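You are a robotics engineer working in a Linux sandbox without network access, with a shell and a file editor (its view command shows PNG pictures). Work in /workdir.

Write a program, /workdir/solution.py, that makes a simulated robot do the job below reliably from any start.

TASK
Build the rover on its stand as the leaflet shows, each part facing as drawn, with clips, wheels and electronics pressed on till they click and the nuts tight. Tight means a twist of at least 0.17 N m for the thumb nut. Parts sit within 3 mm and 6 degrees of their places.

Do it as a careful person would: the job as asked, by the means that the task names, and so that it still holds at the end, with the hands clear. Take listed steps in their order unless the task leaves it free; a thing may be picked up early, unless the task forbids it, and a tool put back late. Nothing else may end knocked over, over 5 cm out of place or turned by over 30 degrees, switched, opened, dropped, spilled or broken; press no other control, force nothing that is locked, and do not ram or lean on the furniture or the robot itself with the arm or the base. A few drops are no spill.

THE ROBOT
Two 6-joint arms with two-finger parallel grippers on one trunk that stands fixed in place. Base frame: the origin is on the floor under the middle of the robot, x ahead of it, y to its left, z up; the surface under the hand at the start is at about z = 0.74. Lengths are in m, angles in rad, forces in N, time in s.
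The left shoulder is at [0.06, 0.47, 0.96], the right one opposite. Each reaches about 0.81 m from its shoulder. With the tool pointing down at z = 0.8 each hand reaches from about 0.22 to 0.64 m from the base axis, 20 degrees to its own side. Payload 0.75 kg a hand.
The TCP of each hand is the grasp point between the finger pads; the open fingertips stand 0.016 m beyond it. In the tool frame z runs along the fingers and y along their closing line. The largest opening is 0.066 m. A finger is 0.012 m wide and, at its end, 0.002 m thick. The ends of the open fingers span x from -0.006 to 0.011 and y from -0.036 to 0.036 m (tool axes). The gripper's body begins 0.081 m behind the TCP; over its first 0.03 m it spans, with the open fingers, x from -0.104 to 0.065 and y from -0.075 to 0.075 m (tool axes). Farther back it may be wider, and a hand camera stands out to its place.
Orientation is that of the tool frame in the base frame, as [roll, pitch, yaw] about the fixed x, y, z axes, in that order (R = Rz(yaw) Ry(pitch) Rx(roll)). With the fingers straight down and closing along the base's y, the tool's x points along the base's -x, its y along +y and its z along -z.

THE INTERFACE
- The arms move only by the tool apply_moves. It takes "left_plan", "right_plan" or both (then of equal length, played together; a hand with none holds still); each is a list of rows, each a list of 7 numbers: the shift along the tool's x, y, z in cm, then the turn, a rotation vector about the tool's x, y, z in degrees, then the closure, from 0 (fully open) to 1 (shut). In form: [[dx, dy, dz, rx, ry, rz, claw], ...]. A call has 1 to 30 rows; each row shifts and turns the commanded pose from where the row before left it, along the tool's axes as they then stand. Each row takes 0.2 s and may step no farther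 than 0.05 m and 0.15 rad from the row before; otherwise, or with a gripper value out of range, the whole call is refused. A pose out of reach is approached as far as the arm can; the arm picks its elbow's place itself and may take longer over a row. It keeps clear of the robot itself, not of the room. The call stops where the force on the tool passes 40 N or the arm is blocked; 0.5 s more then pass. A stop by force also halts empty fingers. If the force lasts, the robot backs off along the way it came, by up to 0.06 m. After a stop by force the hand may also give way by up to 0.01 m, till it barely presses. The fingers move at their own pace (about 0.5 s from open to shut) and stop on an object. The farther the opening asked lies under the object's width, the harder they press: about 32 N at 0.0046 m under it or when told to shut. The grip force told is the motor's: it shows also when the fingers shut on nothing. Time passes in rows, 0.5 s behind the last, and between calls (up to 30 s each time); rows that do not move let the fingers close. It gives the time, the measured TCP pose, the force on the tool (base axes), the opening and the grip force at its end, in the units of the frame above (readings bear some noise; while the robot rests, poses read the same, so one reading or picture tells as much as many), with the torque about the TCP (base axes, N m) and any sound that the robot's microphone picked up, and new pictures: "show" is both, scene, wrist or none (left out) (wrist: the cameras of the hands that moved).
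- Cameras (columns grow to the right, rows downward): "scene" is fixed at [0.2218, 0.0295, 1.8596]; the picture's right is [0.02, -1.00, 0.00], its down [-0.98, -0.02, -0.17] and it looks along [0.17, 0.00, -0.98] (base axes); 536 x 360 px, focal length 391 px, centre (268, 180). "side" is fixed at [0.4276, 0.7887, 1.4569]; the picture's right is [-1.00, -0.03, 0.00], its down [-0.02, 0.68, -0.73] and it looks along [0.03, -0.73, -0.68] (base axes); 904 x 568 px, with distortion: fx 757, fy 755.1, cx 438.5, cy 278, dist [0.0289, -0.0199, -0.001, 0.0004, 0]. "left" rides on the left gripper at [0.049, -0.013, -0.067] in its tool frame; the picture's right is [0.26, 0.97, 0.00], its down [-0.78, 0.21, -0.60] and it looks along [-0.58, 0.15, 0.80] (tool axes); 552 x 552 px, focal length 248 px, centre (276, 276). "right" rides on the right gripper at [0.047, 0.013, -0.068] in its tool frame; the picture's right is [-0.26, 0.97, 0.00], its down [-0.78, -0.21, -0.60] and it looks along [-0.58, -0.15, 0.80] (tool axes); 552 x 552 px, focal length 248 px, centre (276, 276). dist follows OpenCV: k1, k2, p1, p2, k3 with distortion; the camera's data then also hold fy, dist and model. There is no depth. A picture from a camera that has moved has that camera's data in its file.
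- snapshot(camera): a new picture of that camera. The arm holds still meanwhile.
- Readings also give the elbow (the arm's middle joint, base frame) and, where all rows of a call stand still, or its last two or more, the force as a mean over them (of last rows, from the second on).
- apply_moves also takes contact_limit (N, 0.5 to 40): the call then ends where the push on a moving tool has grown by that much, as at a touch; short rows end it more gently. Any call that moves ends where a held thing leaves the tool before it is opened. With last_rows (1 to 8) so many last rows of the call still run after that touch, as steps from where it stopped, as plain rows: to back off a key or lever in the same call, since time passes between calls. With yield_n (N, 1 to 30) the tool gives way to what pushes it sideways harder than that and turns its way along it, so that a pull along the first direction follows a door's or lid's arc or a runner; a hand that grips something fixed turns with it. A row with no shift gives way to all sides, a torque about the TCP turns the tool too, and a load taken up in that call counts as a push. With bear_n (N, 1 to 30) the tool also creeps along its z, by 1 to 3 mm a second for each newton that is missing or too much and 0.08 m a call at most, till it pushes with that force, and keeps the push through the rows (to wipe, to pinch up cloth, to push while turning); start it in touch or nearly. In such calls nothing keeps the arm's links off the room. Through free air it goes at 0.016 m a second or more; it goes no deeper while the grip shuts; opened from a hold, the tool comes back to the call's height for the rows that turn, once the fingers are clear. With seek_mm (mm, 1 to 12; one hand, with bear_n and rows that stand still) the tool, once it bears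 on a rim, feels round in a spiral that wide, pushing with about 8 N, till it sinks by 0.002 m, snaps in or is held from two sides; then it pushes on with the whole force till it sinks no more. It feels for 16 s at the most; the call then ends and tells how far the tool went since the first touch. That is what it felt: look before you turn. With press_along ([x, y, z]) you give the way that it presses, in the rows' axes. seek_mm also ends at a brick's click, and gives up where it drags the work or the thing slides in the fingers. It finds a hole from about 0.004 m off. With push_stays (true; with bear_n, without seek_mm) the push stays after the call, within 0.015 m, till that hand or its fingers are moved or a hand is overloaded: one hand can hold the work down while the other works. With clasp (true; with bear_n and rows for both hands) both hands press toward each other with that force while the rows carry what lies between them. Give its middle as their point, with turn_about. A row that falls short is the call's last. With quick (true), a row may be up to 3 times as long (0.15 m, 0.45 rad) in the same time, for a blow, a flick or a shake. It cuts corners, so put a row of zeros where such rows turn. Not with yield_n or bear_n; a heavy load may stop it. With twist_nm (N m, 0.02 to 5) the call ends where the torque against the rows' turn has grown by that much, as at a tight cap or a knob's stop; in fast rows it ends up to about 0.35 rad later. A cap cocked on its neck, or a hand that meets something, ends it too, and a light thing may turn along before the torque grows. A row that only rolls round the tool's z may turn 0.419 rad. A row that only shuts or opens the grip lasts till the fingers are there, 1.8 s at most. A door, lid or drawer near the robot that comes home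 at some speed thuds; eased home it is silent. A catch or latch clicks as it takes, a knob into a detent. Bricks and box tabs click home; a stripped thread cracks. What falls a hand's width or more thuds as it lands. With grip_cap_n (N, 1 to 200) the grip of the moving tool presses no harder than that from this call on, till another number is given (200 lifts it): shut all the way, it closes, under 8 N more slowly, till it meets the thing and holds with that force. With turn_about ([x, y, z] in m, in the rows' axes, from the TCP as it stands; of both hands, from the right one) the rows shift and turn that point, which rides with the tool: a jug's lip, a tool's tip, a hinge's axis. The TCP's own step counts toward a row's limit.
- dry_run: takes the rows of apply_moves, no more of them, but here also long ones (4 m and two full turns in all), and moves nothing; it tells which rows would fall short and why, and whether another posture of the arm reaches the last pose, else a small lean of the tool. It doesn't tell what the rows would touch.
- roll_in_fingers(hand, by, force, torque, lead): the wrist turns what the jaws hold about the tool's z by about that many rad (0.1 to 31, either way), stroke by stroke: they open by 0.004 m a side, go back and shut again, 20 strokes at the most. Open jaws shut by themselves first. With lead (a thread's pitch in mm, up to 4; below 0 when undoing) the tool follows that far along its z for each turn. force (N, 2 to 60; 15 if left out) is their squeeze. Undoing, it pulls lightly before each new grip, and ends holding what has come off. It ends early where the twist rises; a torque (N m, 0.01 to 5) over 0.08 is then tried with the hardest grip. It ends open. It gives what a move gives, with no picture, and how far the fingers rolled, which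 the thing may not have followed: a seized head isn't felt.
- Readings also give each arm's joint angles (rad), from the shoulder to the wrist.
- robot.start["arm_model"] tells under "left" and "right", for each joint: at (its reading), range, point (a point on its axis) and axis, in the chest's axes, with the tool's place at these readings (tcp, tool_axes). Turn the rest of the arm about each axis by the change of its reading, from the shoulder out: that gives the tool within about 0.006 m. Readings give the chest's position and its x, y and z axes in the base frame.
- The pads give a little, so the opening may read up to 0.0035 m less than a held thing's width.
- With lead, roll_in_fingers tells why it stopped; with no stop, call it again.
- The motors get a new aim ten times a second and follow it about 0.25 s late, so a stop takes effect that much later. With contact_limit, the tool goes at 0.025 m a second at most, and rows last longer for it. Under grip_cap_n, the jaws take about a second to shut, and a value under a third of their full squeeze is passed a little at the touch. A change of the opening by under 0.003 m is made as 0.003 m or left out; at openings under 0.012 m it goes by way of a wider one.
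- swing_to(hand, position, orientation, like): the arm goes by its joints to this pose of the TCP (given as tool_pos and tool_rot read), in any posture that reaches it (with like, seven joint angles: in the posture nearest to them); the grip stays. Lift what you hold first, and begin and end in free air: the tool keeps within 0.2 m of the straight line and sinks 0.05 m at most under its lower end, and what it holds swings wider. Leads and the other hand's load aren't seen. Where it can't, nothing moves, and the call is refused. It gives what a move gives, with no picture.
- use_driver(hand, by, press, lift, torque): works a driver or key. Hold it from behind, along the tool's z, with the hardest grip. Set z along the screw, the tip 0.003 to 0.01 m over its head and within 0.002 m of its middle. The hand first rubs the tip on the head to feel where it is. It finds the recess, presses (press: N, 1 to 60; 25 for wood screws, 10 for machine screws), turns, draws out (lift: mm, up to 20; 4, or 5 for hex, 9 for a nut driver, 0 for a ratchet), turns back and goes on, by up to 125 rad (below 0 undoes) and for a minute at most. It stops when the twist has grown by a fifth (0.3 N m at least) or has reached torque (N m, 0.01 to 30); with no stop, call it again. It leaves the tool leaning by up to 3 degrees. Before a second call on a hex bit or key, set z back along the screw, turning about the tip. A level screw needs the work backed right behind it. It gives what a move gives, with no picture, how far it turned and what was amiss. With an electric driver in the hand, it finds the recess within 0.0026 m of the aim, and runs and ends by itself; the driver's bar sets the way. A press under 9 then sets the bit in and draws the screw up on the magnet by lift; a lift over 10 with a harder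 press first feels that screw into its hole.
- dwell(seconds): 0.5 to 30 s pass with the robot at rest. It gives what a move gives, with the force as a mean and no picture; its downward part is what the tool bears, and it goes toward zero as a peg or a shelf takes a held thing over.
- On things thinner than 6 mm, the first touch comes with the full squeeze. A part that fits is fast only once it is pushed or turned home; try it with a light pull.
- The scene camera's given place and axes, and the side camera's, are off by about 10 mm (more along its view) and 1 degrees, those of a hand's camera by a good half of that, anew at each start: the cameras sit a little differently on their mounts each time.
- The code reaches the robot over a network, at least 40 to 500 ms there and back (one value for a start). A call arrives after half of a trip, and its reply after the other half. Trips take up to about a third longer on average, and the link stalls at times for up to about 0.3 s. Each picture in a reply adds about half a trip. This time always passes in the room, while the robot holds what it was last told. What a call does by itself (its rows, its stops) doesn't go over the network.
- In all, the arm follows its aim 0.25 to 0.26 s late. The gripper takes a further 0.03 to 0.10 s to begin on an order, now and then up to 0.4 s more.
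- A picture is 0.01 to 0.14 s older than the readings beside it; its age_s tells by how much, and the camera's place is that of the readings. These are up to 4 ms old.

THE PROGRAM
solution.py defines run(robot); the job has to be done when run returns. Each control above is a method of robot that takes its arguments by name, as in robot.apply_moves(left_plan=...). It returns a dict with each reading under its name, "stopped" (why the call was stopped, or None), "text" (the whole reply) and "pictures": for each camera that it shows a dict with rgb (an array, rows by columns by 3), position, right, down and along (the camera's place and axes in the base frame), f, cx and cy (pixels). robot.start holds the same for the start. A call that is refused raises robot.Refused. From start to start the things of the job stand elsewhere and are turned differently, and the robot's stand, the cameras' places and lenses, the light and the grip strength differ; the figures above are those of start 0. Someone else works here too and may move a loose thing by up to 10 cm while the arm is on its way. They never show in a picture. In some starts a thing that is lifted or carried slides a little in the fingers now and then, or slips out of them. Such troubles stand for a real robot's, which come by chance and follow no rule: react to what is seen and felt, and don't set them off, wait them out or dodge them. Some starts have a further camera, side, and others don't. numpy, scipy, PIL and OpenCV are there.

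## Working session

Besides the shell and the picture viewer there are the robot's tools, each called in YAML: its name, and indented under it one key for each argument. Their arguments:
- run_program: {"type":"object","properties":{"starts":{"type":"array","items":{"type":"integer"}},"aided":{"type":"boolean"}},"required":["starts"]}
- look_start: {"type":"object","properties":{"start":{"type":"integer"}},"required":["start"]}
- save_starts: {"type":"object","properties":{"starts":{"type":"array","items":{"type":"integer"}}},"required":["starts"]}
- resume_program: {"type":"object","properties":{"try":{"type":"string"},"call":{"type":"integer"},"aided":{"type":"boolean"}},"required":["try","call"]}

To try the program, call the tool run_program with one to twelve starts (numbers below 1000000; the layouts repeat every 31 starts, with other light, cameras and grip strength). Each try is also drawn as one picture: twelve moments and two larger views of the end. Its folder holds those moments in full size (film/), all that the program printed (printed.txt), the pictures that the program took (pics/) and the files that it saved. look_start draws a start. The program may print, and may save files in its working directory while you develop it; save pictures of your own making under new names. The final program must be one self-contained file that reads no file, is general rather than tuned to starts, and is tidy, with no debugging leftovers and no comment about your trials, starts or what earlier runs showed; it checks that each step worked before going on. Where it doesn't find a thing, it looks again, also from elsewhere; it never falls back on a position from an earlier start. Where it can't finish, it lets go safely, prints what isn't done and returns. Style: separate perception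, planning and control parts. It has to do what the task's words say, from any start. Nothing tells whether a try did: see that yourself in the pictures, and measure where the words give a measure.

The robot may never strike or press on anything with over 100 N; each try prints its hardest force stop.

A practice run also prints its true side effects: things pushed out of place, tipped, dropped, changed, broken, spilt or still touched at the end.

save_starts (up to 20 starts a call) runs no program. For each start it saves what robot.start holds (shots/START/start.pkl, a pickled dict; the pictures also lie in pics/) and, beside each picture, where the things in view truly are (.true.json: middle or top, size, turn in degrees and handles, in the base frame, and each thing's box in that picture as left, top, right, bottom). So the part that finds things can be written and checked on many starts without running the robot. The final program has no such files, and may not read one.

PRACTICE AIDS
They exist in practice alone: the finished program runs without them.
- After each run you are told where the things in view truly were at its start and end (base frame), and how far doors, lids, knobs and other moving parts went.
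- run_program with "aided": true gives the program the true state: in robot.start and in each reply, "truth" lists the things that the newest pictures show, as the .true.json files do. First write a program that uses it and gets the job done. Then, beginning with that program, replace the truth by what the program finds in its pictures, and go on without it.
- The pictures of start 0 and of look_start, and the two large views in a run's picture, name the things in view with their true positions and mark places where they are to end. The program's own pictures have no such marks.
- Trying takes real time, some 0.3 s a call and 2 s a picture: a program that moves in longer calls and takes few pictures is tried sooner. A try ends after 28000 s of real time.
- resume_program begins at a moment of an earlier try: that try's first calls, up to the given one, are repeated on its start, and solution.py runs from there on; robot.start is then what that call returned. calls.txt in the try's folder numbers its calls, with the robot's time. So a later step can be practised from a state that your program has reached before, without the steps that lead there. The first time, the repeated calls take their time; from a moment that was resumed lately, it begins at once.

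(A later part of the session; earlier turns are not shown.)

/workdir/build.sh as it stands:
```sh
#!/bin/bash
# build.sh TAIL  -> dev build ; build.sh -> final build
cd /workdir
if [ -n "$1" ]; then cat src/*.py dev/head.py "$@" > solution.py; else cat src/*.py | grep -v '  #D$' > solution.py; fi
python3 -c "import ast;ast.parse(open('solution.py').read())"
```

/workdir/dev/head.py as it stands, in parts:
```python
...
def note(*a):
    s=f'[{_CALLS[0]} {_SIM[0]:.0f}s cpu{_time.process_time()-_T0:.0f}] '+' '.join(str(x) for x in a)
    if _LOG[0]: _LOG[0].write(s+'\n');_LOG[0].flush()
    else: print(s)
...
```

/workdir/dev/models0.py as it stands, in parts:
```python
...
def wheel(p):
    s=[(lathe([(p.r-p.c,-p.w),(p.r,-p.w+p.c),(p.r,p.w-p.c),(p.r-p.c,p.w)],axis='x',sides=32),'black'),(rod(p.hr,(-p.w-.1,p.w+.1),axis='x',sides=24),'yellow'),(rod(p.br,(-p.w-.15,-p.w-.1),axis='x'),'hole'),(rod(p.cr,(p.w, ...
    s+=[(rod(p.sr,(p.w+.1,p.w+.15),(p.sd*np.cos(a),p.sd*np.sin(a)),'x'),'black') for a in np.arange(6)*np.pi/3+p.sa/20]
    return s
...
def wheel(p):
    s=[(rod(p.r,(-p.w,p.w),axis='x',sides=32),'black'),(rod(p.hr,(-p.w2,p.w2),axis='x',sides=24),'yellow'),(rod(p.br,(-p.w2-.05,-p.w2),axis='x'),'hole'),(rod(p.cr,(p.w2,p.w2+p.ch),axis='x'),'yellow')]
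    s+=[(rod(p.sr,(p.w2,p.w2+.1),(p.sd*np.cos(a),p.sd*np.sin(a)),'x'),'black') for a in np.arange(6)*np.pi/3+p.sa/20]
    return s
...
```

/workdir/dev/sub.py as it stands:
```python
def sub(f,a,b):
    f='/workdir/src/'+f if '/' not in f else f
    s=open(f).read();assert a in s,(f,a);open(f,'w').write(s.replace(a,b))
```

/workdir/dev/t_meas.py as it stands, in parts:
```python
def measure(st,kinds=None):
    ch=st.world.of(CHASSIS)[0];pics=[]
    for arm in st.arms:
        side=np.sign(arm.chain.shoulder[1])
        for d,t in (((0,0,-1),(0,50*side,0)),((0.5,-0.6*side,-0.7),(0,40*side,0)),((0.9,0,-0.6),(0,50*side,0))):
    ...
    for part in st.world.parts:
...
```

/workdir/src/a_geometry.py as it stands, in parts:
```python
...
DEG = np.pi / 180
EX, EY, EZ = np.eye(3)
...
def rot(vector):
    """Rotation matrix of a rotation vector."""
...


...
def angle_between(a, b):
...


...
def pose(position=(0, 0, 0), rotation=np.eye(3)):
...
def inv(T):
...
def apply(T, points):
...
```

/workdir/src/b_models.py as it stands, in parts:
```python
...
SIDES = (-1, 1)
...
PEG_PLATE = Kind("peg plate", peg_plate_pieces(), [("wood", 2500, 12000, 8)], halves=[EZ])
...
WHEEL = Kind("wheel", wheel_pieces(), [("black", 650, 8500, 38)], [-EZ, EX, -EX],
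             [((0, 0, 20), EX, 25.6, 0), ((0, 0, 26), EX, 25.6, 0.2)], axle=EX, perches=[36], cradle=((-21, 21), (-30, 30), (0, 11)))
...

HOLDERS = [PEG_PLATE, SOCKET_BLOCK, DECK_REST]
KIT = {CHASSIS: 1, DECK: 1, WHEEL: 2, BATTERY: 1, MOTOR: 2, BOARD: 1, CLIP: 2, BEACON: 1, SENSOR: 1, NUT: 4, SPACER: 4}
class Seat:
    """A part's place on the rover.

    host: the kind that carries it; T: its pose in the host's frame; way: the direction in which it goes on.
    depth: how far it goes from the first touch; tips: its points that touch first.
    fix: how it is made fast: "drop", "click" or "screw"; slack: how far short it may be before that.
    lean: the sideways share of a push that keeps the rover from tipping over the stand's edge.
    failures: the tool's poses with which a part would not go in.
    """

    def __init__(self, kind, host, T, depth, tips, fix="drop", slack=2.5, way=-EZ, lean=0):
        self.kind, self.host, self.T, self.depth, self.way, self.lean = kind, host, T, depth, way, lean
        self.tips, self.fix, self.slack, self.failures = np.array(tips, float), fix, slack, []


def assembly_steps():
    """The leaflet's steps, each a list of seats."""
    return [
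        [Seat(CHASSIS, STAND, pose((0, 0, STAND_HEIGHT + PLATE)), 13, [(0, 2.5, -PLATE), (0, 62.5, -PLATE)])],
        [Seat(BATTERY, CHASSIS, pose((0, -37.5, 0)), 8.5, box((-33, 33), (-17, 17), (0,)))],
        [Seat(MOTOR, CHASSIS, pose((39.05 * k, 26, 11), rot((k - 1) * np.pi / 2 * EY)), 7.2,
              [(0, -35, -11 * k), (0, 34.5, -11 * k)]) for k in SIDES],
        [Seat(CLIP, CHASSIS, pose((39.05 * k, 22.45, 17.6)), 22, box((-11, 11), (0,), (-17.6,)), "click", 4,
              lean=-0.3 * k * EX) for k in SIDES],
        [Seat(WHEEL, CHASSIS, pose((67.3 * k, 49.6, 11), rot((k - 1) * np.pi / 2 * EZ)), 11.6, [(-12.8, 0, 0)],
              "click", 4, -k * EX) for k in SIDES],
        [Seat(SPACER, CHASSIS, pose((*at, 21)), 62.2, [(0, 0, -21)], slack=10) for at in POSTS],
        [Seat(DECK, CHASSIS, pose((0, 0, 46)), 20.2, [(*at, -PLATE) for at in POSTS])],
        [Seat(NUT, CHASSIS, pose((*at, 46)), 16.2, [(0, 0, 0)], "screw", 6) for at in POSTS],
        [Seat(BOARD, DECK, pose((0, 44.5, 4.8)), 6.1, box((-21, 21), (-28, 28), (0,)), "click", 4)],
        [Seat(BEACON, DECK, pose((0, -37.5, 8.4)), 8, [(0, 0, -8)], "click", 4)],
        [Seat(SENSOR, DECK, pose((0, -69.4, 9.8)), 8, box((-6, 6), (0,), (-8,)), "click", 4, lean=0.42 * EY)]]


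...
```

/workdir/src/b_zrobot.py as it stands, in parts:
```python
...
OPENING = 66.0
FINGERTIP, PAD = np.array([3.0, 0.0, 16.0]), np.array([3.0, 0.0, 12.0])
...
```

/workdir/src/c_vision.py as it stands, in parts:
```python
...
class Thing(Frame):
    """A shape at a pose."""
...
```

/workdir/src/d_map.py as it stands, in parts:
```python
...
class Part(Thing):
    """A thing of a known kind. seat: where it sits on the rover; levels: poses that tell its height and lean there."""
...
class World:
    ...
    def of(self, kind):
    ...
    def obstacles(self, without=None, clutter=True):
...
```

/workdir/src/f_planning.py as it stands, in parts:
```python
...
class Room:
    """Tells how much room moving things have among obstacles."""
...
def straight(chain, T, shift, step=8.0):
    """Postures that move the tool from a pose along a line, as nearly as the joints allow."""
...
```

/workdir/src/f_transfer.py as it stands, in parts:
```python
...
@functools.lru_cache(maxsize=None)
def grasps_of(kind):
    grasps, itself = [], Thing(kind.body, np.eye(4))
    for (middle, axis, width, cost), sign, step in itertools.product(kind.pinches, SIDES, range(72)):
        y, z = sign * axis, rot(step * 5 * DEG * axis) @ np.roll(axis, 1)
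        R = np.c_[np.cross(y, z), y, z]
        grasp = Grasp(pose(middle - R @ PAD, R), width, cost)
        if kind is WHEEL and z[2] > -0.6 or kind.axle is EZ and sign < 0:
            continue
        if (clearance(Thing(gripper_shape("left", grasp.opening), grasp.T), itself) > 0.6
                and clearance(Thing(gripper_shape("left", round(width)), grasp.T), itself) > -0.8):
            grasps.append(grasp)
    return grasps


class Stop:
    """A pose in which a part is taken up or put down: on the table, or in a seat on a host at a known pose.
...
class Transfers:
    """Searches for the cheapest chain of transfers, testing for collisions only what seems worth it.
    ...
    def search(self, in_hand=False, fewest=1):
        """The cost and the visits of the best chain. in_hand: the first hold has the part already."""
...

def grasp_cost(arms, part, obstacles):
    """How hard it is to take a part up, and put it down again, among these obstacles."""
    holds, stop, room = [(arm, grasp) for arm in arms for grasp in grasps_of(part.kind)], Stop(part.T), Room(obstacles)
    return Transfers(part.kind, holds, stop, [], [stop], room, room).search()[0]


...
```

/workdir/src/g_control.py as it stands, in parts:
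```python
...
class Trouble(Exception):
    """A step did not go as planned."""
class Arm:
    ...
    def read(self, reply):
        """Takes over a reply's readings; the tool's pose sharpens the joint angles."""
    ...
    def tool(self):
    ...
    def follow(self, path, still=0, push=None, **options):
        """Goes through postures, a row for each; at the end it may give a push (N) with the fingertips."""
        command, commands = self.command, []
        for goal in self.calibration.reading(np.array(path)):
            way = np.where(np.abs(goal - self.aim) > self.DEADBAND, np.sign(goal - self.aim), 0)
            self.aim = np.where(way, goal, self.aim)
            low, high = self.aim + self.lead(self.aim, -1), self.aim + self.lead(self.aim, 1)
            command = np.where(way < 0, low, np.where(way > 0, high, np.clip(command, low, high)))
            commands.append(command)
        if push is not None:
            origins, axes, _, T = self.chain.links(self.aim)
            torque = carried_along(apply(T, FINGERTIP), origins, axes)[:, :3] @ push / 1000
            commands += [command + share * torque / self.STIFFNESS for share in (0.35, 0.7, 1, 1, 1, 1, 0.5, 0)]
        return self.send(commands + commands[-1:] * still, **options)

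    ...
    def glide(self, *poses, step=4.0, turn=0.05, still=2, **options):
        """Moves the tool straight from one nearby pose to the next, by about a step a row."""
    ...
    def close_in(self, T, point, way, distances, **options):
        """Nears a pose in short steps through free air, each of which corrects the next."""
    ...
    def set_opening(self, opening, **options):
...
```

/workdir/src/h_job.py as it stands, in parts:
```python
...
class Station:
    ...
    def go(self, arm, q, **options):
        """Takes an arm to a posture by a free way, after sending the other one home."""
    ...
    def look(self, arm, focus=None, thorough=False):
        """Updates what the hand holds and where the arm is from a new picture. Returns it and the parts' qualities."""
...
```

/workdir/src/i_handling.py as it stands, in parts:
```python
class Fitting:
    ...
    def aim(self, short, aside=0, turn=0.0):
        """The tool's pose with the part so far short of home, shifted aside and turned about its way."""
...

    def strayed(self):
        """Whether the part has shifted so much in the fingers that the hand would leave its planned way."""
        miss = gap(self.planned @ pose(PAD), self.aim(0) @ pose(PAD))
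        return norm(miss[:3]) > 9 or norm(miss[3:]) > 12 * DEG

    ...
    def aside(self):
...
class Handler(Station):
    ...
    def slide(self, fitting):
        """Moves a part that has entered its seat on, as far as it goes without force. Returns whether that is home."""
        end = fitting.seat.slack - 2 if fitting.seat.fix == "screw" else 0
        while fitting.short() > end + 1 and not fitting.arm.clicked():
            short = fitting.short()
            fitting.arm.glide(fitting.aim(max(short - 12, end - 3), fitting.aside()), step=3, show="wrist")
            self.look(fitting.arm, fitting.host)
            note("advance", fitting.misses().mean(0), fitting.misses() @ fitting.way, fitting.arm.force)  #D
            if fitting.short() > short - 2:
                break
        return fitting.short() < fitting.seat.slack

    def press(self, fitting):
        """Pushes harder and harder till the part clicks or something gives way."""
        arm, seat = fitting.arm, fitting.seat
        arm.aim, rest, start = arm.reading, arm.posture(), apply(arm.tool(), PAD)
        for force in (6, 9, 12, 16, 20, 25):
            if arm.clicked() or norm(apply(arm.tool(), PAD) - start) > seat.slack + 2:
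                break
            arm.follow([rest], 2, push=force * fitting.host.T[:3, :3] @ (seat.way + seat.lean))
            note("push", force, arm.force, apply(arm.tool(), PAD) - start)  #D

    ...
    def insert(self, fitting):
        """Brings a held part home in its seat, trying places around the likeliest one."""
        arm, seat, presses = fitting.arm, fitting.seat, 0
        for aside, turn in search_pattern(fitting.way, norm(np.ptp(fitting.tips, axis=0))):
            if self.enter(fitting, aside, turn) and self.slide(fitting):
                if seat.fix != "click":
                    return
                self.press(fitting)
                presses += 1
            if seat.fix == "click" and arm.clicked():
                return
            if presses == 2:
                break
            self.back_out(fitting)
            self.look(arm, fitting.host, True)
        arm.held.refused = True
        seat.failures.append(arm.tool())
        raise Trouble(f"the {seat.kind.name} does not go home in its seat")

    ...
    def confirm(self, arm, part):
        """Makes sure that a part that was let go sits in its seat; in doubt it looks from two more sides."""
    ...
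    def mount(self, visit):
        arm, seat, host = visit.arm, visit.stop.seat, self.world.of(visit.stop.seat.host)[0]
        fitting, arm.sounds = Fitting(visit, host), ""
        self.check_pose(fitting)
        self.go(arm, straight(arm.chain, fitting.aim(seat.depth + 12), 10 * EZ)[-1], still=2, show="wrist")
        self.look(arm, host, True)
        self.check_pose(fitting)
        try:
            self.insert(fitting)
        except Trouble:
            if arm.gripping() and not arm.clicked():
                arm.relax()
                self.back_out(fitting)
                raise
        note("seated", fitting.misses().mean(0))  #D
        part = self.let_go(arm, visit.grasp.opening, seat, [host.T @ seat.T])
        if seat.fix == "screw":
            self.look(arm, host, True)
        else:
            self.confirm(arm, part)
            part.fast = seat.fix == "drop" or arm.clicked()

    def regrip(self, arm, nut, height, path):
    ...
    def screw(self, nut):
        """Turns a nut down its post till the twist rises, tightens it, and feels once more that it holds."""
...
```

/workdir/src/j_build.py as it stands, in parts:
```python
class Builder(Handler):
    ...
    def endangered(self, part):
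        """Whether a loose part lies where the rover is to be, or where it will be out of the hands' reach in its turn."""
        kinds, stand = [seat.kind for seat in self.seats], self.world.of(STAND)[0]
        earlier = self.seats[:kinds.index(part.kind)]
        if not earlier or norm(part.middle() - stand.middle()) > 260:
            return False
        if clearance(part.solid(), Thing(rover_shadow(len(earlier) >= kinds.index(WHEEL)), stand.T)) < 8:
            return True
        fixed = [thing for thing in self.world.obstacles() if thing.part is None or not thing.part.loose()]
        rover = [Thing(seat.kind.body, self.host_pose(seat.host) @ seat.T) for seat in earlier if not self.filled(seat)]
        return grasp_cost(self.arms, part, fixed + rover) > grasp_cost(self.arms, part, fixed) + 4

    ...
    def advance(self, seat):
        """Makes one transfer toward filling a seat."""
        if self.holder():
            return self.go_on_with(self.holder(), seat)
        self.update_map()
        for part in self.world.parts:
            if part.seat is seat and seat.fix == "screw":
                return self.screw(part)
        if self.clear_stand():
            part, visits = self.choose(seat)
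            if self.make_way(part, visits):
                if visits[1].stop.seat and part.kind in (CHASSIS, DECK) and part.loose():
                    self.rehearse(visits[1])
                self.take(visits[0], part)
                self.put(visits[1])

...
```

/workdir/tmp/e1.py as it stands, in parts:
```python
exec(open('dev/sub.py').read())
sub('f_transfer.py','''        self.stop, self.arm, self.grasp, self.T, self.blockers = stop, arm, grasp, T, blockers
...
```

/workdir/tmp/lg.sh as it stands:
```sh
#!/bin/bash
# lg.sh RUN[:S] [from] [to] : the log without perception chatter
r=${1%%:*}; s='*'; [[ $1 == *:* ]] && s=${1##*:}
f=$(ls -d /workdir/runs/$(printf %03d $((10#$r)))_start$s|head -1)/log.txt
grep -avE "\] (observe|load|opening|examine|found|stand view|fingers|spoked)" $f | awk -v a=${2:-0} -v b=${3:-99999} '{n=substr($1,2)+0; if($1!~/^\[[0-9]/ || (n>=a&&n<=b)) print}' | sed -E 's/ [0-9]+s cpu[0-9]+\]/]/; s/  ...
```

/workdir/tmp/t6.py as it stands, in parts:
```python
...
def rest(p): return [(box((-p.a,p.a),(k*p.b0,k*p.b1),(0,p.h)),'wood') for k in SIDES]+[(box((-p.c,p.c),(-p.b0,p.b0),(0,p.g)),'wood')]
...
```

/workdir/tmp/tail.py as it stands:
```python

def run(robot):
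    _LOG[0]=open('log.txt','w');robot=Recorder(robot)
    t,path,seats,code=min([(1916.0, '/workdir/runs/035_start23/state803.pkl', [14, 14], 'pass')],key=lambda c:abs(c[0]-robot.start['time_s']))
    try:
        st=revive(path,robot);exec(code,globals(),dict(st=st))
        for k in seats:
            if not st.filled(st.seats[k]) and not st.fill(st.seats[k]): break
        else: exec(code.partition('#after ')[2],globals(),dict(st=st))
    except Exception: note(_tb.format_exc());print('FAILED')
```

```bash
cd /workdir; cat src/e_finder.py; sed -n 150,364p src/c_vision.py
```

```text
# ======================================================================================
# Perception: finding things
# ======================================================================================

def placed(T, x, y, yaw):
    return pose((x, y, 0), rot(yaw * EZ)) @ T


def find_fixture(picture, kind, xs, ys, yaws, others=()):
    """The quality and pose of the best place for a large, upright thing around the points of a grid."""
    found, lying = [], (kind.rests + kind.perches)[0]
    for x, y in itertools.product(xs, ys):
        poses = [placed(lying, x, y, yaw * DEG) for yaw in yaws]
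        found += match_poses(picture, kind.shape, poses, 0.6 * (xs[1] - xs[0]), others)[:1]
    results = [(0.0, None)]
    for _, T in sorted(found, key=lambda entry: -entry[0])[:5]:
        part = Part(kind, T)
        fit = Fit([(picture, part)], [Tie(part, (15, 15, 3), (DEG, DEG, 0.1))], others).run(6, 300)
        quality, length = fit.quality(part)
        results.append((quality * length / (length + 30), part.T))
    return max(results, key=lambda entry: entry[0])


def find_leaflet(picture):
    return find_fixture(picture, LEAFLET, (580, 700, 820), range(-240, 241, 120), range(-28, 29, 4))


def find_stand(picture, others):
    return find_fixture(picture, STAND, (380, 480, 580), range(-200, 201, 100), range(-120, -59, 6), others)


def blobs(picture, mask, height, least, most):
    """Places over the table of the patches of a mask whose area, in square mm, lies in a range."""
    _, _, stats, middles = cv2.connectedComponentsWithStats(mask.astype(np.uint8))
    spots = picture.on_level(middles[1:], TABLE_Z + height)
    rays = spots - picture.T[:3, 3]
    depth = rays @ picture.T[:3, 2]
    area = stats[1:, 4] * (depth / picture.f) ** 2 * depth / np.linalg.norm(rays, axis=1)
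    return spots[(area > least) & (area < most) & (np.abs(spots[:, 0] - 520) < 340) & (np.abs(spots[:, 1]) < 720)]


def follow_up(picture, part, reach, others):
    """Finds a known part in a picture whose camera is only roughly known, and moves the camera to suit."""
    poses = [spin(yaw * DEG * EZ, part.middle()) @ part.T for yaw in range(-9, 10, 3)]
    poses = [pose(unit(part.middle() - picture.T[:3, 3]) * depth) @ T for T in poses for depth in (-14, 0, 14)]
    first, results = picture.T, [(0.0, picture.T)]
    for _, T in match_poses(picture, part.shape, poses, reach, level=False)[:3]:
        picture.T = part.T @ inv(T) @ first
        fit = Fit([(picture, part)], [Tie(picture, 15, 4 * DEG)], others).run(10, 400)
        results.append((fit.quality(part)[0], picture.T))
    quality, picture.T = max(results, key=lambda entry: entry[0])
    return quality


def spoked_side(wheel, pictures):
    """Above 0 if the pictures show the wheel's dark cut-outs on its +x side and none on the other one."""
    a, votes = np.arange(48) * np.pi / 24, 0.0
    for picture, side in itertools.product(pictures, SIDES):
        ring = apply(wheel.T, along("x", 15.8 * np.cos(a), 15.8 * np.sin(a), 12.8 * side))
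        to_eye, uv = picture.T[:3, 3] - ring.mean(0), picture.project(ring)
        facing = side * wheel.T[:3, 0] @ unit(to_eye)
        if facing > 0.2 and picture.shows(uv).all():
            colours = picture.sample(uv[None])[0]
            yellow = colours[:, :2].mean(1) - colours[:, 2]
            ripple = abs(yellow @ np.exp(6j * a)) / (np.abs(yellow).sum() + 0.1)
            votes += side * facing / norm(to_eye) * (ripple - 0.12)
    note("spoked side", round(votes * 1000, 2))  #D
    return votes


class Finder:
    """Finds loose parts in a set of wrist pictures: patches of colour suggest places, models confirm them."""

    def __init__(self, world, pictures):
        self.world, self.pictures = world, pictures
        self.masks = {picture: self.classify(picture) for picture in pictures}

    @staticmethod
    def classify(picture):
        """A bit for each material that a pixel may show. Metal: all that stands out; hole: small, enclosed dark spots."""
        colours = picture.levels / picture.SCALE
        likely = likeness(colours) > 0.35
        level = np.clip(colours.min(-1) * 128, 0, 255).astype(np.uint8)
        around = cv2.medianBlur(level, 25).astype(np.float32)
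        odd = (np.abs(level - around) > 0.11 * around + 2).astype(np.uint8)
        likely[..., MATERIAL["metal"]] = cv2.morphologyEx(odd, cv2.MORPH_CLOSE, np.ones((5, 5), np.uint8))
        grey, rims = colours.mean(-1), []
        for a in np.arange(12) * np.pi / 6:
            spoke = cv2.line(np.zeros((13, 13), np.uint8), (6, 6), (round(6 + 6 * np.cos(a)), round(6 + 6 * np.sin(a))), 1)
            rims.append(cv2.dilate(grey, spoke))
        rim = np.min(rims, axis=0)
        likely[..., MATERIAL["hole"]] = (grey < 0.8 * rim) & (rim > 0.7)
        return (likely @ (1 << np.arange(len(MATERIALS)))).astype(np.uint16)

    def unexplained(self, picture, material):
        parts = [part for part in self.world.parts if material == "wood" or part.kind not in HOLDERS + [STAND]]
        free = (picture.hidden | picture.cover(parts, 2)) == 0
        return free & (self.masks[picture] >> MATERIAL[material] & 1 > 0)

    def seeds(self, kind):
        """Places where several pictures show a patch that could be of this kind, the likeliest first."""
        seeds = []
        for material, least, most, height in kind.clues:
            spots = np.vstack([blobs(picture, self.unexplained(picture, material), height, least, most)
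                               for picture in self.pictures])
            radius, worth = (7, 2) if material == "hole" else (8 + 0.4 * kind.shape.radius, 1)
            while len(spots):
                near = np.linalg.norm(spots[:, None] - spots, axis=-1) < radius
                group = near[near.sum(1).argmax()]
                seeds.append((1 + worth * (int(group.sum()) - 1), np.median(spots[group], axis=0)))
                spots = spots[~group]
        return sorted(seeds, key=lambda seed: -seed[0])

    def best_views(self, part, count):
        """The pictures that show a part largest and least hidden."""
        worth = []
        for picture in self.pictures:
            seen, eye = picture.share_seen(part), picture.T[:3, 3]
            if seen > 0.3:
                points = apply(part.T, part.shape.points[::len(part.shape.points) // 12])
                hits = cast([other for other in self.world.parts if other is not part], eye, unit(points - eye))[0]
                seen *= (hits > np.linalg.norm(points - eye, axis=1)).mean()
                worth.append((seen ** 2 / norm(part.middle() - eye), picture))
        worth.sort(key=lambda entry: -entry[0])
        return [picture for value, picture in worth[:count] if value > 0.25 * worth[0][0]]

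    def examine(self, kind, spot):
        """The quality and the part that best explain a place."""
        views = self.best_views(Part(kind, placed(kind.stances()[0], *spot[:2], 0)), 5)
        poses = [placed(T, *spot[:2], 0) for T in kind.stances()]
        guesses = []
        for picture in views[:2]:
            ranked = match_poses(picture, kind.shape, poses, 8 + 0.22 * kind.shape.radius, self.world.parts)
            for _, T in distinct(kind, ranked, 4):
                part = Part(kind, T)
                fit = Fit([(view, part) for view in views[:3]], [self.tie(part)], self.world.parts)
                fit.run(12 if kind is DECK else 5, 130)
                guesses.append((self.rating(fit, part), part.T))
        results = [(0.0, None)]
        for _, T in distinct(kind, sorted(guesses, key=lambda entry: -entry[0]), 3):
            part = Part(kind, T)
            fit = Fit([(view, part) for view in views], [self.tie(part)], self.world.parts).run(3, 400)
            results.append((self.rating(fit, part), part))
        note("examine", kind.name, spot, len(views), np.array([r[0] for r in results[1:]]))  #D
        quality, part = max(results, key=lambda entry: entry[0])
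        if part and kind is WHEEL and spoked_side(part, self.best_views(part, 8)) < 0:
            part.T = part.T @ spin(np.pi * EZ)
        return quality, part

    @staticmethod
    def tie(part):
        if part.kind is DECK:
            return Tie(part, (5, 5, 6), (5 * DEG, 5 * DEG, 0.1))
        return Tie(part, (4, 4, 2 if part.kind is SPACER else 0.7), (0.7 * DEG, 0.7 * DEG, 0.15))

    @staticmethod
    def rating(fit, part):
        quality, length = fit.quality(part)
        return quality * length / (length + 40)

    def find(self, kind, count):
        """Adds up to so many parts of a kind to the map."""
        found, seeds = [], self.seeds(kind)
        for support, spot in seeds[:count + (2 if kind in HOLDERS else int(300 / (kind.shape.radius ** 0.5 * 5)))]:
            sure = [entry for entry in found if entry[0] > 0.5]
            if len(sure) >= count and (kind not in (BATTERY, BOARD) or support < 0.5 * sure[0][1]):
                break
            if any(norm((part.middle() - spot)[:2]) < 0.8 * kind.shape.radius for _, _, part in found):
                continue
            quality, part = self.examine(kind, spot)
            if quality > 0.4:
                found.append((quality, support, part))
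        added = []
        for quality, _, part in sorted(found, key=lambda entry: -entry[0]):
            if len(added) < count and Room(self.world.obstacles(clutter=False)).around(part.solid()) > -3:
                note("found", kind.name, round(quality, 2), part.middle())  #D
                added.append(part)
                self.world.add(part)
        return added

    def tighten(self, parts=None, reach=4):
        """Lets all pictures correct the map and the calibrations."""
        self.world.sightings = [s for s in self.world.sightings if not any(s.reading is p.reading for p in self.pictures)]
        for picture in self.pictures:
            picture.place()
            self.world.register(picture, reach, parts, reach / 3)
        self.world.adjust()
        for picture in self.pictures:
            picture.place()


def distinct(kind, ranked, count):
    """The first few ranked poses that differ from each other."""
    chosen = []
    for score, T in ranked:
        misses = [gap(kind.nearest(T, other), other) for _, other in chosen]
        if all(norm(miss[:3]) > 4 or norm(miss[3:]) > 25 * DEG for miss in misses):
            chosen.append((score, T))
        if len(chosen) == count:
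            break
    return chosen
        points = apply(thing.T, shape.points[index])
        uv = picture.project(points)
        tangent = picture.project(points + shape.tangents[index] @ thing.T[:3, :3].T) - uv
        length = np.linalg.norm(tangent, axis=1) * shape.length[index] * thinning
        normal = unit(tangent[:, ::-1] * [1, -1])
        riders = [Thing(rider.shape, picture.T @ rider.T) for rider in picture.riders]
        hits = cast([thing] + [o for o in others if o is not thing] + riders, eye,
                    picture.rays(np.vstack([uv + 0.6 * normal, uv - 0.6 * normal])))
        distance, which, solid, material, facing = (h.reshape(2, len(index), *h.shape[1:]) for h in hits)
        depth = np.linalg.norm(points - eye, axis=1)
        own = (which == 0) & (solid == shape.owner[index])
        slack = 0.7 + 2.5 * depth / picture.f
        seen = own.any(0) & (distance > depth - slack).all(0) & (length > 0.2)
        same = (material[0] == material[1]) & ((facing[0] * facing[1]).sum(1) > 0.85)
        step = np.ptp(np.minimum(distance, 1e4), axis=0) > 2 * slack
        keep = seen & (~same | step)
        faint = np.where(same, 0.3, np.where(material[0] == material[1], 0.6, 1.0))
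        faint = faint * np.where((np.abs(points[:, 2] - TABLE_Z) < 2.5) & (material == UNKNOWN).any(0), 0.4, 1)
        self.index, self.normal, self.material = index[keep], normal[keep], material[:, keep]
        self.weight = (np.minimum(length, 4) / 3 * faint)[keep]
        self.found, self.strength = np.zeros((keep.sum(), 1, 2)), np.zeros((keep.sum(), 1))

    def points(self):
        return apply(self.thing.T, self.thing.shape.points[self.index])

    def search(self, reach):
        """Collects the likely places of each edge point within reach pixels across it."""
        if not len(self.index):
            return
        uv, normal = self.picture.project(self.points()), self.normal
        offsets = np.arange(-reach - 2.5, reach + 2.6, 0.5)
        line = uv[:, None] + offsets[:, None] * normal[:, None]
        aside = (normal[:, ::-1] * [1, -1])[:, None]
        colours = sum(self.picture.sample(line + k * aside) for k in (-1, 0, 1)) / 3
        change = colours[:, 2:] - colours[:, :-2]
        tint = change - change.mean(-1, keepdims=True)
        slope = np.sqrt((change ** 2).mean(-1) + 3 * (tint ** 2).mean(-1))
        before, here, after = slope[:, 2:-4], slope[:, 3:-3], slope[:, 4:-2]
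        peak = (here > before) & (here >= after) & self.picture.shows(line[:, 4:-4], 1)
        best = np.argsort(-here * peak, axis=1)[:, :2 + int(reach / 2)]
        row = np.arange(len(uv))[:, None]
        before, here, after = before[row, best], here[row, best], after[row, best]
        place = offsets[best + 4] + 0.25 * np.clip((before - after) / np.minimum(before - 2 * here + after, -1e-6), -1, 1)
        plus, minus = colours[row, best + 7], colours[row, best + 1]
        floor = 0.012 + 0.03 * (plus + minus).mean(-1) / 2
        self.strength = peak[row, best] * here ** 2 / (here ** 2 + floor ** 2) * self.agreement(plus, minus)
        self.found = uv[:, None] + place[..., None] * normal[:, None]

    def agreement(self, plus, minus):
        """How well the colours on both sides of an edge suit the materials expected there."""
        row, (a, b) = np.arange(len(plus)), self.material
        on_plus, on_minus = likeness(plus), likeness(minus)
        darker = (minus.mean(-1) - plus.mean(-1)) / (minus.mean(-1) + plus.mean(-1) + 0.1)
        tone = np.array([{"black": -2, "hole": -1, "white": 1}.get(name, 0) for name in MATERIALS])
        votes = np.sign(tone[b] - tone[a])[:, None] * np.clip(darker * 8, -1, 1) * 0.7
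        for material, sign in ((a, 1), (b, -1)):
            coloured = (material < len(HUES))[:, None]
            votes = votes + coloured * sign * 2 * (on_plus[row, :, material] - on_minus[row, :, material])
        present = np.where((a == b)[:, None], np.maximum(on_plus[row, :, a], on_minus[row, :, a]),
                           on_plus[row, :, a] * 0.5 + on_minus[row, :, b] * 0.5)
        expected = np.where((a == b) | ((tone[a] == tone[b]) & (np.minimum(a, b) >= len(HUES))), 0.7, 0.3)
        return np.clip(expected[:, None] + votes, 0.03, 1) * (0.2 + 0.8 * ramp(present, 0.1, 0.7))

    def misses(self, spread):
        """Each point's distance to its likeliest place in the picture, and the trust in that place."""
        miss = ((self.found - self.picture.project(self.points())[:, None]) * self.normal[:, None]).sum(-1)
        trust = self.strength * np.exp(-0.5 * (miss / spread) ** 2)
        row, best = np.arange(len(miss)), trust.argmax(1)
        return miss[row, best], trust[row, best]

    def pull(self):
        """Pixels across the edge for each mm that its point moves."""
        local = apply(inv(self.picture.T), self.points())
        inward = -(self.normal * local[:, :2]).sum(1) / local[:, 2]
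        return (np.c_[self.normal, inward] * self.picture.f / local[:, 2:]) @ self.picture.T[:3, :3].T

    def quality(self):
        """The share of the expected edges that the picture bears out."""
        return float(self.weight @ self.misses(0.9)[1] / (self.weight.sum() + 1))

    def evidence(self):
        """The thing's pose as seen from the camera, and the information on it, in the thing's own axes."""
        (miss, trust), T = self.misses(0.7), self.thing.T
        pull, weight = self.pull() @ T[:3, :3], np.sqrt(trust * self.weight) / 0.8
        rows = np.c_[pull, np.cross(self.thing.shape.points[self.index], pull)] * weight[:, None]
        information = rows.T @ rows
        step = np.linalg.solve(information + np.diag(np.repeat([4.0, 0.08], 3) ** -2), rows.T @ (miss * weight))
        return inv(self.picture.T) @ T @ pose(step[:3], rot(step[3:])), information


class Tie:
    """What is known of a frame's pose beforehand: relative to another frame, or to the base."""

    def __init__(self, frame, shift, turn, to=None, at=None):
        """shift, turn: how far it may be off, at the origin and in the axes of the pose at (else at its own origin)."""
        self.frame, self.to = frame, to or Frame(np.eye(4))
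        self.relative = inv(self.to.T) @ frame.T
        at = pose(frame.T[:3, 3]) if at is None else at
        spread = np.r_[np.broadcast_to(shift, 3), np.broadcast_to(turn, 3)]
        self.weights = np.kron(np.eye(2), at[:3, :3].T) / spread[:, None] @ lever(at[:3, 3] - frame.T[:3, 3])


class Fit:
    """Adjusts frames so that the edges of things fall on their edges in pictures."""

    def __init__(self, sights, ties, others=()):
        self.sights, self.ties = sights, ties
        self.frames = list({id(t.frame): t.frame for t in ties}.values())
        self.slot = {id(f): slice(6 * k, 6 * k + 6) for k, f in enumerate(self.frames)}
        self.others = list({id(t): t for t in [*others, *(thing for _, thing in sights)]}.values())
        self.outlines, self.information = [], np.eye(6 * len(self.frames))

    def run(self, reach=6, most=900):
        while True:
            self.outlines = [Outline(picture, thing, self.others, most) for picture, thing in self.sights]
            for outline in self.outlines:
                outline.search(max(reach, 2))
            for share in (0.6, 0.5, 0.4, 0.3):
                self.step(max(reach * share, 0.6))
            if reach <= 2:
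                return self
            reach = max(reach * 0.5, 2)

    def rows(self, outline, spread):
        miss, trust = outline.misses(spread)
        pull, points = outline.pull(), outline.points()
        rows = np.zeros((len(miss), 6 * len(self.frames)))
        for frame, sign in ((outline.thing, 1), (outline.picture, -1)):
            if id(frame) in self.slot:
                rows[:, self.slot[id(frame)]] = sign * np.c_[pull, np.cross(points - frame.T[:3, 3], pull)]
        weight = np.sqrt(trust * outline.weight) / (1.3 * spread)
        return rows * weight[:, None], miss * weight

    def tie_rows(self, tie):
        rows = np.zeros((6, 6 * len(self.frames)))
        rows[:, self.slot[id(tie.frame)]] = np.eye(6)
        if id(tie.to) in self.slot:
            rows[:, self.slot[id(tie.to)]] = -lever(tie.frame.T[:3, 3] - tie.to.T[:3, 3])
        return tie.weights @ rows, tie.weights @ gap(tie.frame.T, tie.to.T @ tie.relative)

    def step(self, spread):
        blocks = [self.rows(o, spread) for o in self.outlines if len(o.index)] + [self.tie_rows(t) for t in self.ties]
        self.information = sum(a.T @ a for a, _ in blocks)
        change = np.linalg.solve(self.information, sum(a.T @ b for a, b in blocks))
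        for frame in self.frames:
            frame.T = twist(change[self.slot[id(frame)]], frame.T[:3, 3]) @ frame.T

    def quality(self, thing):
        """The share of a thing's expected edges that was found, and their length in pixels."""
        outlines = [o for o in self.outlines if o.thing is thing]
        lengths = np.array([3 * o.weight.sum() for o in outlines])
        return float(lengths @ [o.quality() for o in outlines] / (lengths.sum() + 1e-6)), float(lengths.sum())


class Matcher:
    """Slides outlines over a part of a picture to find where they match best."""

    def __init__(self, picture, middle, half, slack=1.2):
        self.picture, self.half = picture, int(half)
        self.corner = np.rint(middle).astype(int) - self.half
        v, u = np.mgrid[:2 * self.half + 1, :2 * self.half + 1]
        uv = np.stack([u, v], -1) + self.corner
        colours, shown = picture.sample(uv), picture.shows(uv, 0)
        du, dv = cv2.Sobel(colours, -1, 1, 0) / 8, cv2.Sobel(colours, -1, 0, 1) / 8
        slopes = [np.sqrt(((du * np.cos(a) + dv * np.sin(a)) ** 2).mean(-1)) for a in np.arange(8) * np.pi / 8]
        floor = 0.008 + 0.02 * colours.mean(-1)
        self.edges = []
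        for k in range(8):
            edge = np.maximum(slopes[k] - slopes[k - 4], 0)
            edge = np.where(shown, edge ** 2 / (edge ** 2 + floor ** 2), 0.3).astype(np.float32)
            self.edges.append(cv2.GaussianBlur(edge, (0, 0), slack))
        self.looks = np.where(shown, np.moveaxis(likeness(colours), -1, 0), 0.3).astype(np.float32)

    def best_shift(self, outline, reach):
        """The best score of an outline and its shift in pixels."""
        uv = self.picture.project(outline.points()) - self.corner
        turn = np.rint(np.arctan2(outline.normal[:, 1], outline.normal[:, 0]) / np.pi * 8).astype(int) % 8
        spots = np.rint([uv, uv + 1.8 * outline.normal, uv - 1.8 * outline.normal]).astype(int)
        spots = np.clip(spots, reach, 2 * self.half - reach)
        total = np.zeros((2 * reach + 1,) * 2, np.float32)
        for k, (a, b) in enumerate(outline.material.T):
            here, plus, minus = ((slice(v - reach, v + reach + 1), slice(u - reach, u + reach + 1))
                                 for u, v in spots[:, k])
            if a == UNKNOWN:
                a, b, plus, minus = b, a, minus, plus
            if b != UNKNOWN:
                colour = (self.looks[a][plus] + self.looks[b][minus]) / 2
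            elif a < len(HUES) or a == MATERIAL["black"]:
                colour = self.looks[a][plus] * (1 - 0.8 * self.looks[a][minus])
            else:
                colour = self.looks[a][plus]
            total += outline.weight[k] * (self.edges[turn[k]][here] + 0.2) * (colour + 0.15)
        v, u = np.unravel_index(total.argmax(), total.shape)
        return float(total[v, u] / (outline.weight.sum() + 3)), np.array([u - reach, v - reach])


def match_poses(picture, shape, poses, reach, others=(), level=True):
    """Ranks poses of a shape, each shifted by up to reach mm (on its level, or across the view)."""
    middles = np.array([apply(T, shape.centre) for T in poses])
    local = apply(inv(picture.T), middles.mean(0))
    if local[2] < 20:
        return []
    scale = picture.f / local[2]
    pixels = int(np.clip(reach * scale, 2, 90))
    extent = (shape.radius + np.linalg.norm(middles - middles.mean(0), axis=1).max()) * scale * norm(local) / local[2]
    matcher = Matcher(picture, picture.project(middles.mean(0)), min(extent + pixels + 6, 420))
    ranked = []
    for T, middle in zip(poses, middles):
        outline = Outline(picture, Thing(shape, T), others, most=70)
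        if len(outline.index) > 5:
            score, shift = matcher.best_shift(outline, pixels)
            uv, eye = picture.project(middle) + shift, picture.T[:3, 3]
            moved = picture.on_level(uv, middle[2]) if level else eye + picture.rays(uv) * norm(middle - eye)
            ranked.append((score, pose(moved - middle) @ T))
    return sorted(ranked, key=lambda entry: -entry[0])
```

```bash
cd /workdir
python3 - <<'E'
exec(open('dev/sub.py').read())
# models
sub('src/b_models.py','''    fix: how it is made fast: "drop", "click" or "screw"; slack: how far short it may be before that.''','''    fix: how it is made fast: "drop", "click", "squeeze" or "screw"; slack: how far short it may be before that.''')
sub('src/b_models.py','''              "click", 4, -k * EX) for k in SIDES],''','''              "squeeze", 5, -k * EX, -0.3 * EZ) for k in SIDES],''')
sub('src/b_models.py','''HOLDERS = [PEG_PLATE''','''WHEEL_AND_MOTOR = tuple(((-11.5, 0, z), (1, 0, 0), 55, cost) for z, cost in ((3, 0), (5, 0.3)))
HOLDERS = [PEG_PLATE''')
# planning
sub('src/f_transfer.py','''def grasps_of(kind):
    grasps, itself = [], Thing(kind.body, np.eye(4))
    for (middle, axis, width, cost), sign, step in itertools.product(kind.pinches, SIDES, range(72)):
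        y, z = sign * axis, rot(step * 5 * DEG * axis) @ np.roll(axis, 1)''','''def grasps_of(kind, pinches=None):
    grasps, itself = [], Thing(kind.body, np.eye(4))
    for (middle, axis, width, cost), sign, step in itertools.product(pinches or kind.pinches, SIDES, range(72)):
        y, z = sign * np.array(axis), rot(step * 5 * DEG * np.array(axis)) @ np.roll(axis, 1)''')
sub('src/f_transfer.py','''def grasp_cost(arms, part, obstacles):
    """How hard it is to take a part up, and put it down again, among these obstacles."""
    holds, stop, room = [(arm, grasp) for arm in arms for grasp in grasps_of(part.kind)], Stop(part.T), Room(obstacles)
    return Transfers(part.kind, holds, stop, [], [stop], room, room).search()[0]
''','''def plan_pinch(arms, part, obstacles, pinches=None):
    """The cost and the visits for pinching a part where it is, among these obstacles."""
    holds = [(arm, grasp) for arm in arms for grasp in grasps_of(part.kind, pinches)]
    stop, room = Stop(part.T), Room(obstacles)
    return Transfers(part.kind, holds, stop, [], [stop], room, room).search()
''')
sub('src/j_build.py','''grasp_cost(self.arms, part, fixed + rover) > grasp_cost(self.arms, part, fixed) + 4''','''plan_pinch(self.arms, part, fixed + rover)[0] > plan_pinch(self.arms, part, fixed)[0] + 4''')
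sub('src/j_build.py','''            if part.seat is seat and seat.fix == "screw":
                return self.screw(part)
''','''            if part.seat is seat and seat.fix in ("screw", "squeeze"):
                return self.screw(part) if seat.fix == "screw" else self.squeeze(part)
''')
# control
sub('src/g_control.py','''        """Goes through postures, a row for each; at the end it may give a push (N) with the fingertips."""''','''        """Goes through postures, a row for each. push: a force (N) at the fingertips that swells meanwhile, then ends."""''')
sub('src/g_control.py','''            commands += [command + share * torque / self.STIFFNESS for share in (0.35, 0.7, 1, 1, 1, 1, 0.5, 0)]
''','''            shares = np.r_[0, 0.35, 0.7, np.ones(len(commands) + 3), 0.5, 0]
            commands = list(commands + [command] * 8 + np.outer(shares, torque / self.STIFFNESS))
''')
# handling
sub('src/i_handling.py','''        end = fitting.seat.slack - 2 if fitting.seat.fix == "screw" else 0
        while fitting.short() > end + 1 and not fitting.arm.clicked():
            short = fitting.short()
            fitting.arm.glide(fitting.aim(max(short - 12, end - 3), fitting.aside()), step=3, show="wrist")
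''','''        seat = fitting.seat
        end = seat.slack - 2 if seat.fix in ("screw", "squeeze") else 0
        while fitting.short() > end + 1 and not fitting.arm.clicked():
            short = fitting.short()
            if seat.fix == "squeeze":
                fitting.arm.glide(fitting.aim(end - 1), step=3, push=fitting.push(2), show="wrist")
            else:
                fitting.arm.glide(fitting.aim(max(short - 12, end - 3), fitting.aside()), step=3, show="wrist")
''')
sub('src/i_handling.py','''push=force * fitting.host.T[:3, :3] @ (seat.way + seat.lean))''','''push=fitting.push(force))''')
sub('src/i_handling.py','''    def strayed(self):''','''    def push(self, force):
        return force * self.host.T[:3, :3] @ (self.seat.way + self.seat.lean)

    def strayed(self):''')
sub('src/i_handling.py','''            if seat.fix == "click" and arm.clicked():
                return''','''            if seat.fix in ("click", "squeeze") and arm.clicked():
                return''')
sub('src/i_handling.py','''        if seat.fix == "screw":
            self.look(arm, host, True)
        else:
            self.confirm(arm, part)
            part.fast = seat.fix == "drop" or arm.clicked()
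''','''        if seat.fix in ("screw", "squeeze"):
            self.look(arm, host, True)
        else:
            self.confirm(arm, part)
            part.fast = seat.fix == "drop" or arm.clicked()

    def squeeze(self, wheel):
        """Presses a wheel home by pinching it together with its motor, which leaves the rover at rest."""
        host = self.world.of(wheel.seat.host)[0]
        home = Part(WHEEL, host.T @ wheel.seat.T)
        visits = plan_pinch(self.arms, home, self.world.obstacles(), WHEEL_AND_MOTOR)[1]
        if not visits:
            raise Trouble("no hand can press the wheel on")
        arm, grip = visits[0].arm, inv(host.T) @ visits[0].T
        arm.set_opening(OPENING)
        self.go(arm, straight(arm.chain, host.T @ grip, 45 * EZ)[-1], still=2, show="wrist")
        self.look(arm, host)
        arm.close_in(host.T @ grip, PAD, -EZ, [30, 18], show="wrist")
        self.look(arm, host)
        arm.close_in(host.T @ grip, PAD, -EZ, [10, 4, 0])
        note("at squeeze", apply(host.T @ grip, PAD) - apply(arm.tool(), PAD), arm.hand, round(angle_between(grip[:3, 2], -EZ) / DEG))  #D
        arm.sounds = ""
        arm.set_opening(0)
        note("squeezed", apply(host.T @ grip, PAD) - apply(arm.tool(), PAD), arm.opening)  #D
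        clicked = arm.clicked()
        arm.set_opening(OPENING)
        arm.glide(pose(45 * EZ) @ arm.tool(), show="wrist")
        self.confirm(arm, wheel)
        wheel.fast = clicked
''')
E
grep -n "grasp_cost" -r src dev | head; for s in 46 47 49 52; do tmp/lg.sh 38:$s | grep -a "checkpoint [67]$" | tr '\n' ' '; echo; done
```

```text
[255] checkpoint 6 [297] checkpoint 7 [1054] checkpoint 7 
[308] checkpoint 6 [336] checkpoint 7 [796] checkpoint 7 
[270] checkpoint 6 [298] checkpoint 7 [355] checkpoint 7 [1119] checkpoint 7 
[294] checkpoint 6 [315] checkpoint 7 [1134] checkpoint 7 
```

```bash
cd /workdir; ./res.py "38_start46:255:6,7:#after measure(st)" "38_start47:308:6,7:#after measure(st)" "38_start49:270:6,7:#after measure(st)" "38_start52:294:6,7:#after measure(st)"
```

```text
038_start46 255 736.5
038_start47 308 744.0
038_start49 270 742.0
038_start52 294 705.3
```

resume_program:
  try: "038_start52"
  call: 294

```text
start 52: the program ran to its end; ended at 918 s after 85 calls; force stops 0; side effects: none; picture: runs/039_start52/film.png
truly, at the start (base frame, m): rover chassis middle [0.482, 0.261, 0.784], turned -108.0 degrees; upper deck middle [0.582, -0.05, 0.767], turned 20.0 degrees; rover battery middle [0.374, 0.576, 0.75], turned 84.0 degrees; rover motor middle [0.297, 0.229, 0.751], turned 6.0 degrees; rover motor middle [0.395, 0.037, 0.751], turned 150.0 degrees; tall spacer middle [0.55, 0.586, 0.761], turned -58.0 degrees; tall spacer middle [0.662, 0.384, 0.761], turned 68.0 degrees; tall spacer middle [0.567, 0.419, 0.761], turned -156.0 degrees; tall spacer middle [0.716, 0.359, 0.761], turned 123.0 degrees; rover wheel middle [0.316, 0.443, 0.776], turned 179.0 degrees; motor clip middle [0.372, 0.378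, 0.748], turned 166.0 degrees; rover wheel middle [0.359, -0.243, 0.776], turned 16.0 degrees; motor clip middle [0.365, -0.113, 0.748], turned -74.0 degrees; thumb nut middle [0.678, -0.246, 0.746], turned -129.0 degrees; thumb nut middle [0.33, -0.173, 0.746], turned -33.0 degrees; thumb nut middle [0.368, -0.061, 0.746], turned 126.0 degrees
truly, at the end (base frame, m): rover chassis middle [0.475, 0.099, 0.804], turned -90.0 degrees; upper deck middle [0.311, -0.013, 0.756], turned 141.0 degrees; rover battery middle [0.438, 0.099, 0.794], turned -89.0 degrees; rover motor middle [0.501, 0.147, 0.795], turned 91.0 degrees; rover motor middle [0.501, 0.052, 0.795], turned 91.0 degrees; tall spacer middle [0.55, 0.586, 0.761], turned -58.0 degrees; tall spacer middle [0.662, 0.384, 0.761], turned 68.0 degrees; tall spacer middle [0.567, 0.419, 0.761], turned -156.0 degrees; tall spacer middle [0.716, 0.359, 0.761], turned 123.0 degrees; rover wheel middle [0.524, 0.168, 0.794], turned 173.0 degrees; motor clip middle [0.497, 0.138, 0.802], turned 92.0 degrees; rover wheel middle [0.525, 0.032, 0.794], turned 2.0 degrees; motor clip middle [0.498, 0.06, 0.802], turned 92.0 degrees; thumb nut middle [0.678, -0.246, 0.746], turned -129.0 degrees; thumb nut middle [0.33, -0.173, 0.746], turned -33.0 degrees; thumb nut middle [0.368, -0.061, 0.746], turned 126.0 degrees
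```

```bash
cd /workdir; tmp/lg.sh 39 | cut -c1-140 | grep -v "before\|pinpoint\|settle\|at grasp"; grep -a "opening" runs/039_start52/log.txt | cut -c1-60 | tail -8
```

```text
[294] plan wheel 3.6 | l w26 [323. 438. 776.] tilt 14 | l w26 [529. 160. 794.] tilt 5 
[309] probe [0. 0. 0.] 0.0 [-1.48 -9.27 -0.12] [9.27] [-14.82 11.22 1.48]
[310] advance [-2.22 -8.64 1.01] [8.65] [ 5.71 -1.29 4.94]
[316] probe [0. 0. 0.] 0.0 [-1.79 -8.73 0.36] [8.74] [-4.78 4.13 3.22]
[317] advance [ 0.32 -1.34 0.24] [1.34] [-4.79 3.49 4.24]
[317] seated [ 0.32 -1.34 0.24]
[320] checkpoint 6
[328] at squeeze [ 0.37 0.6 -0.53] left 0
[329] HEARD snap
[329] squeezed [0.66 0.53 1.22] 48.800000000000004
[331] misfit wheel 1 0.61 [ 2.71 0.17 1.82 -2.79 0.02 0.13]
[333] misfit wheel 2 0.56 [-0.39 1.11 -1.03 -1.59 0.01 0.92]
[333] checkpoint 7
[333] plan wheel 4.9 | r w26 [ 358. -247. 776.] tilt 5 | r w26 [528. 26. 794.] tilt 40 
[349] probe [0. 0. 0.] 0.0 [-1.6 9.64 -0.04] [9.62] [-14.21 -22.37 4.89]
[355] probe [0. 0. 0.] 0.0 [-1.18 9.23 -0.34] [9.22] [-14.08 -22.01 4.41]
[356] advance [ 0.5 1.73 -1.39] [1.73] [1.12 1.85 2.28]
[356] seated [ 0.5 1.73 -1.39]
[359] checkpoint 7
[368] at squeeze [ 1.27 -1.12 2.97] left 20
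[369] HEARD snap
[369] squeezed [ 0.49 -2.31 3.69] 51.9
[371] misfit wheel 1 0.8 [ 0.14 -0.56 0.72 1.45 -0.01 0.07]
[371] checkpoint 8
[379] MEASURE chassis [ 0. 0. 44.] 0.51 [ 0.55 0.47 -0.12 -0.08 -0.19 -0. ]
[379] MEASURE battery [ 0. -37.5 0. ] 0.81 [ 0.55 0.1 0.63 0.21 -0.12 0.51]
[379] MEASURE motor [-39.05 26. 11. ] 0.59 [ 0.14 0.54 0.54 -1.09 -0.59 0.87]
[379] MEASURE motor [39.05 26. 11. ] 0.6 [ 0.08 0.01 0.61 -1.18 1.12 0.13]
[379] MEASURE clip [-39.05 22.45 17.6 ] 0.64 [ 0.32 -0.04 0.42 0.54 -0.01 1.67]
[379] MEASURE clip [39.05 22.45 17.6 ] 0.59 [ 0.09 -0.26 0.61 0.52 -0.12 0.96]
[379] MEASURE wheel [-67.3 49.6 11. ] 0.61 [-0.94 -0.25 -0.61 0. -1.41 0.81]
[379] MEASURE wheel [67.3 49.6 11. ] 0.65 [ 0.64 -0.4 -0.44 -0. 1.16 0.07]
[329 780s cpu4] opening 0 48.8 30.7
[330 781s cpu4] opening 66.0 65.8 0.1
[334 796s cpu5] opening 37 37.8 0.0
[342 815s cpu6] opening 0 25.3 31.2
[358 844s cpu7] opening 37 37.2 0.0
[360 848s cpu8] opening 66.0 65.8 0.0
[369 876s cpu8] opening 0 51.9 31.0
[370 877s cpu8] opening 66.0 66.0 0.1
```

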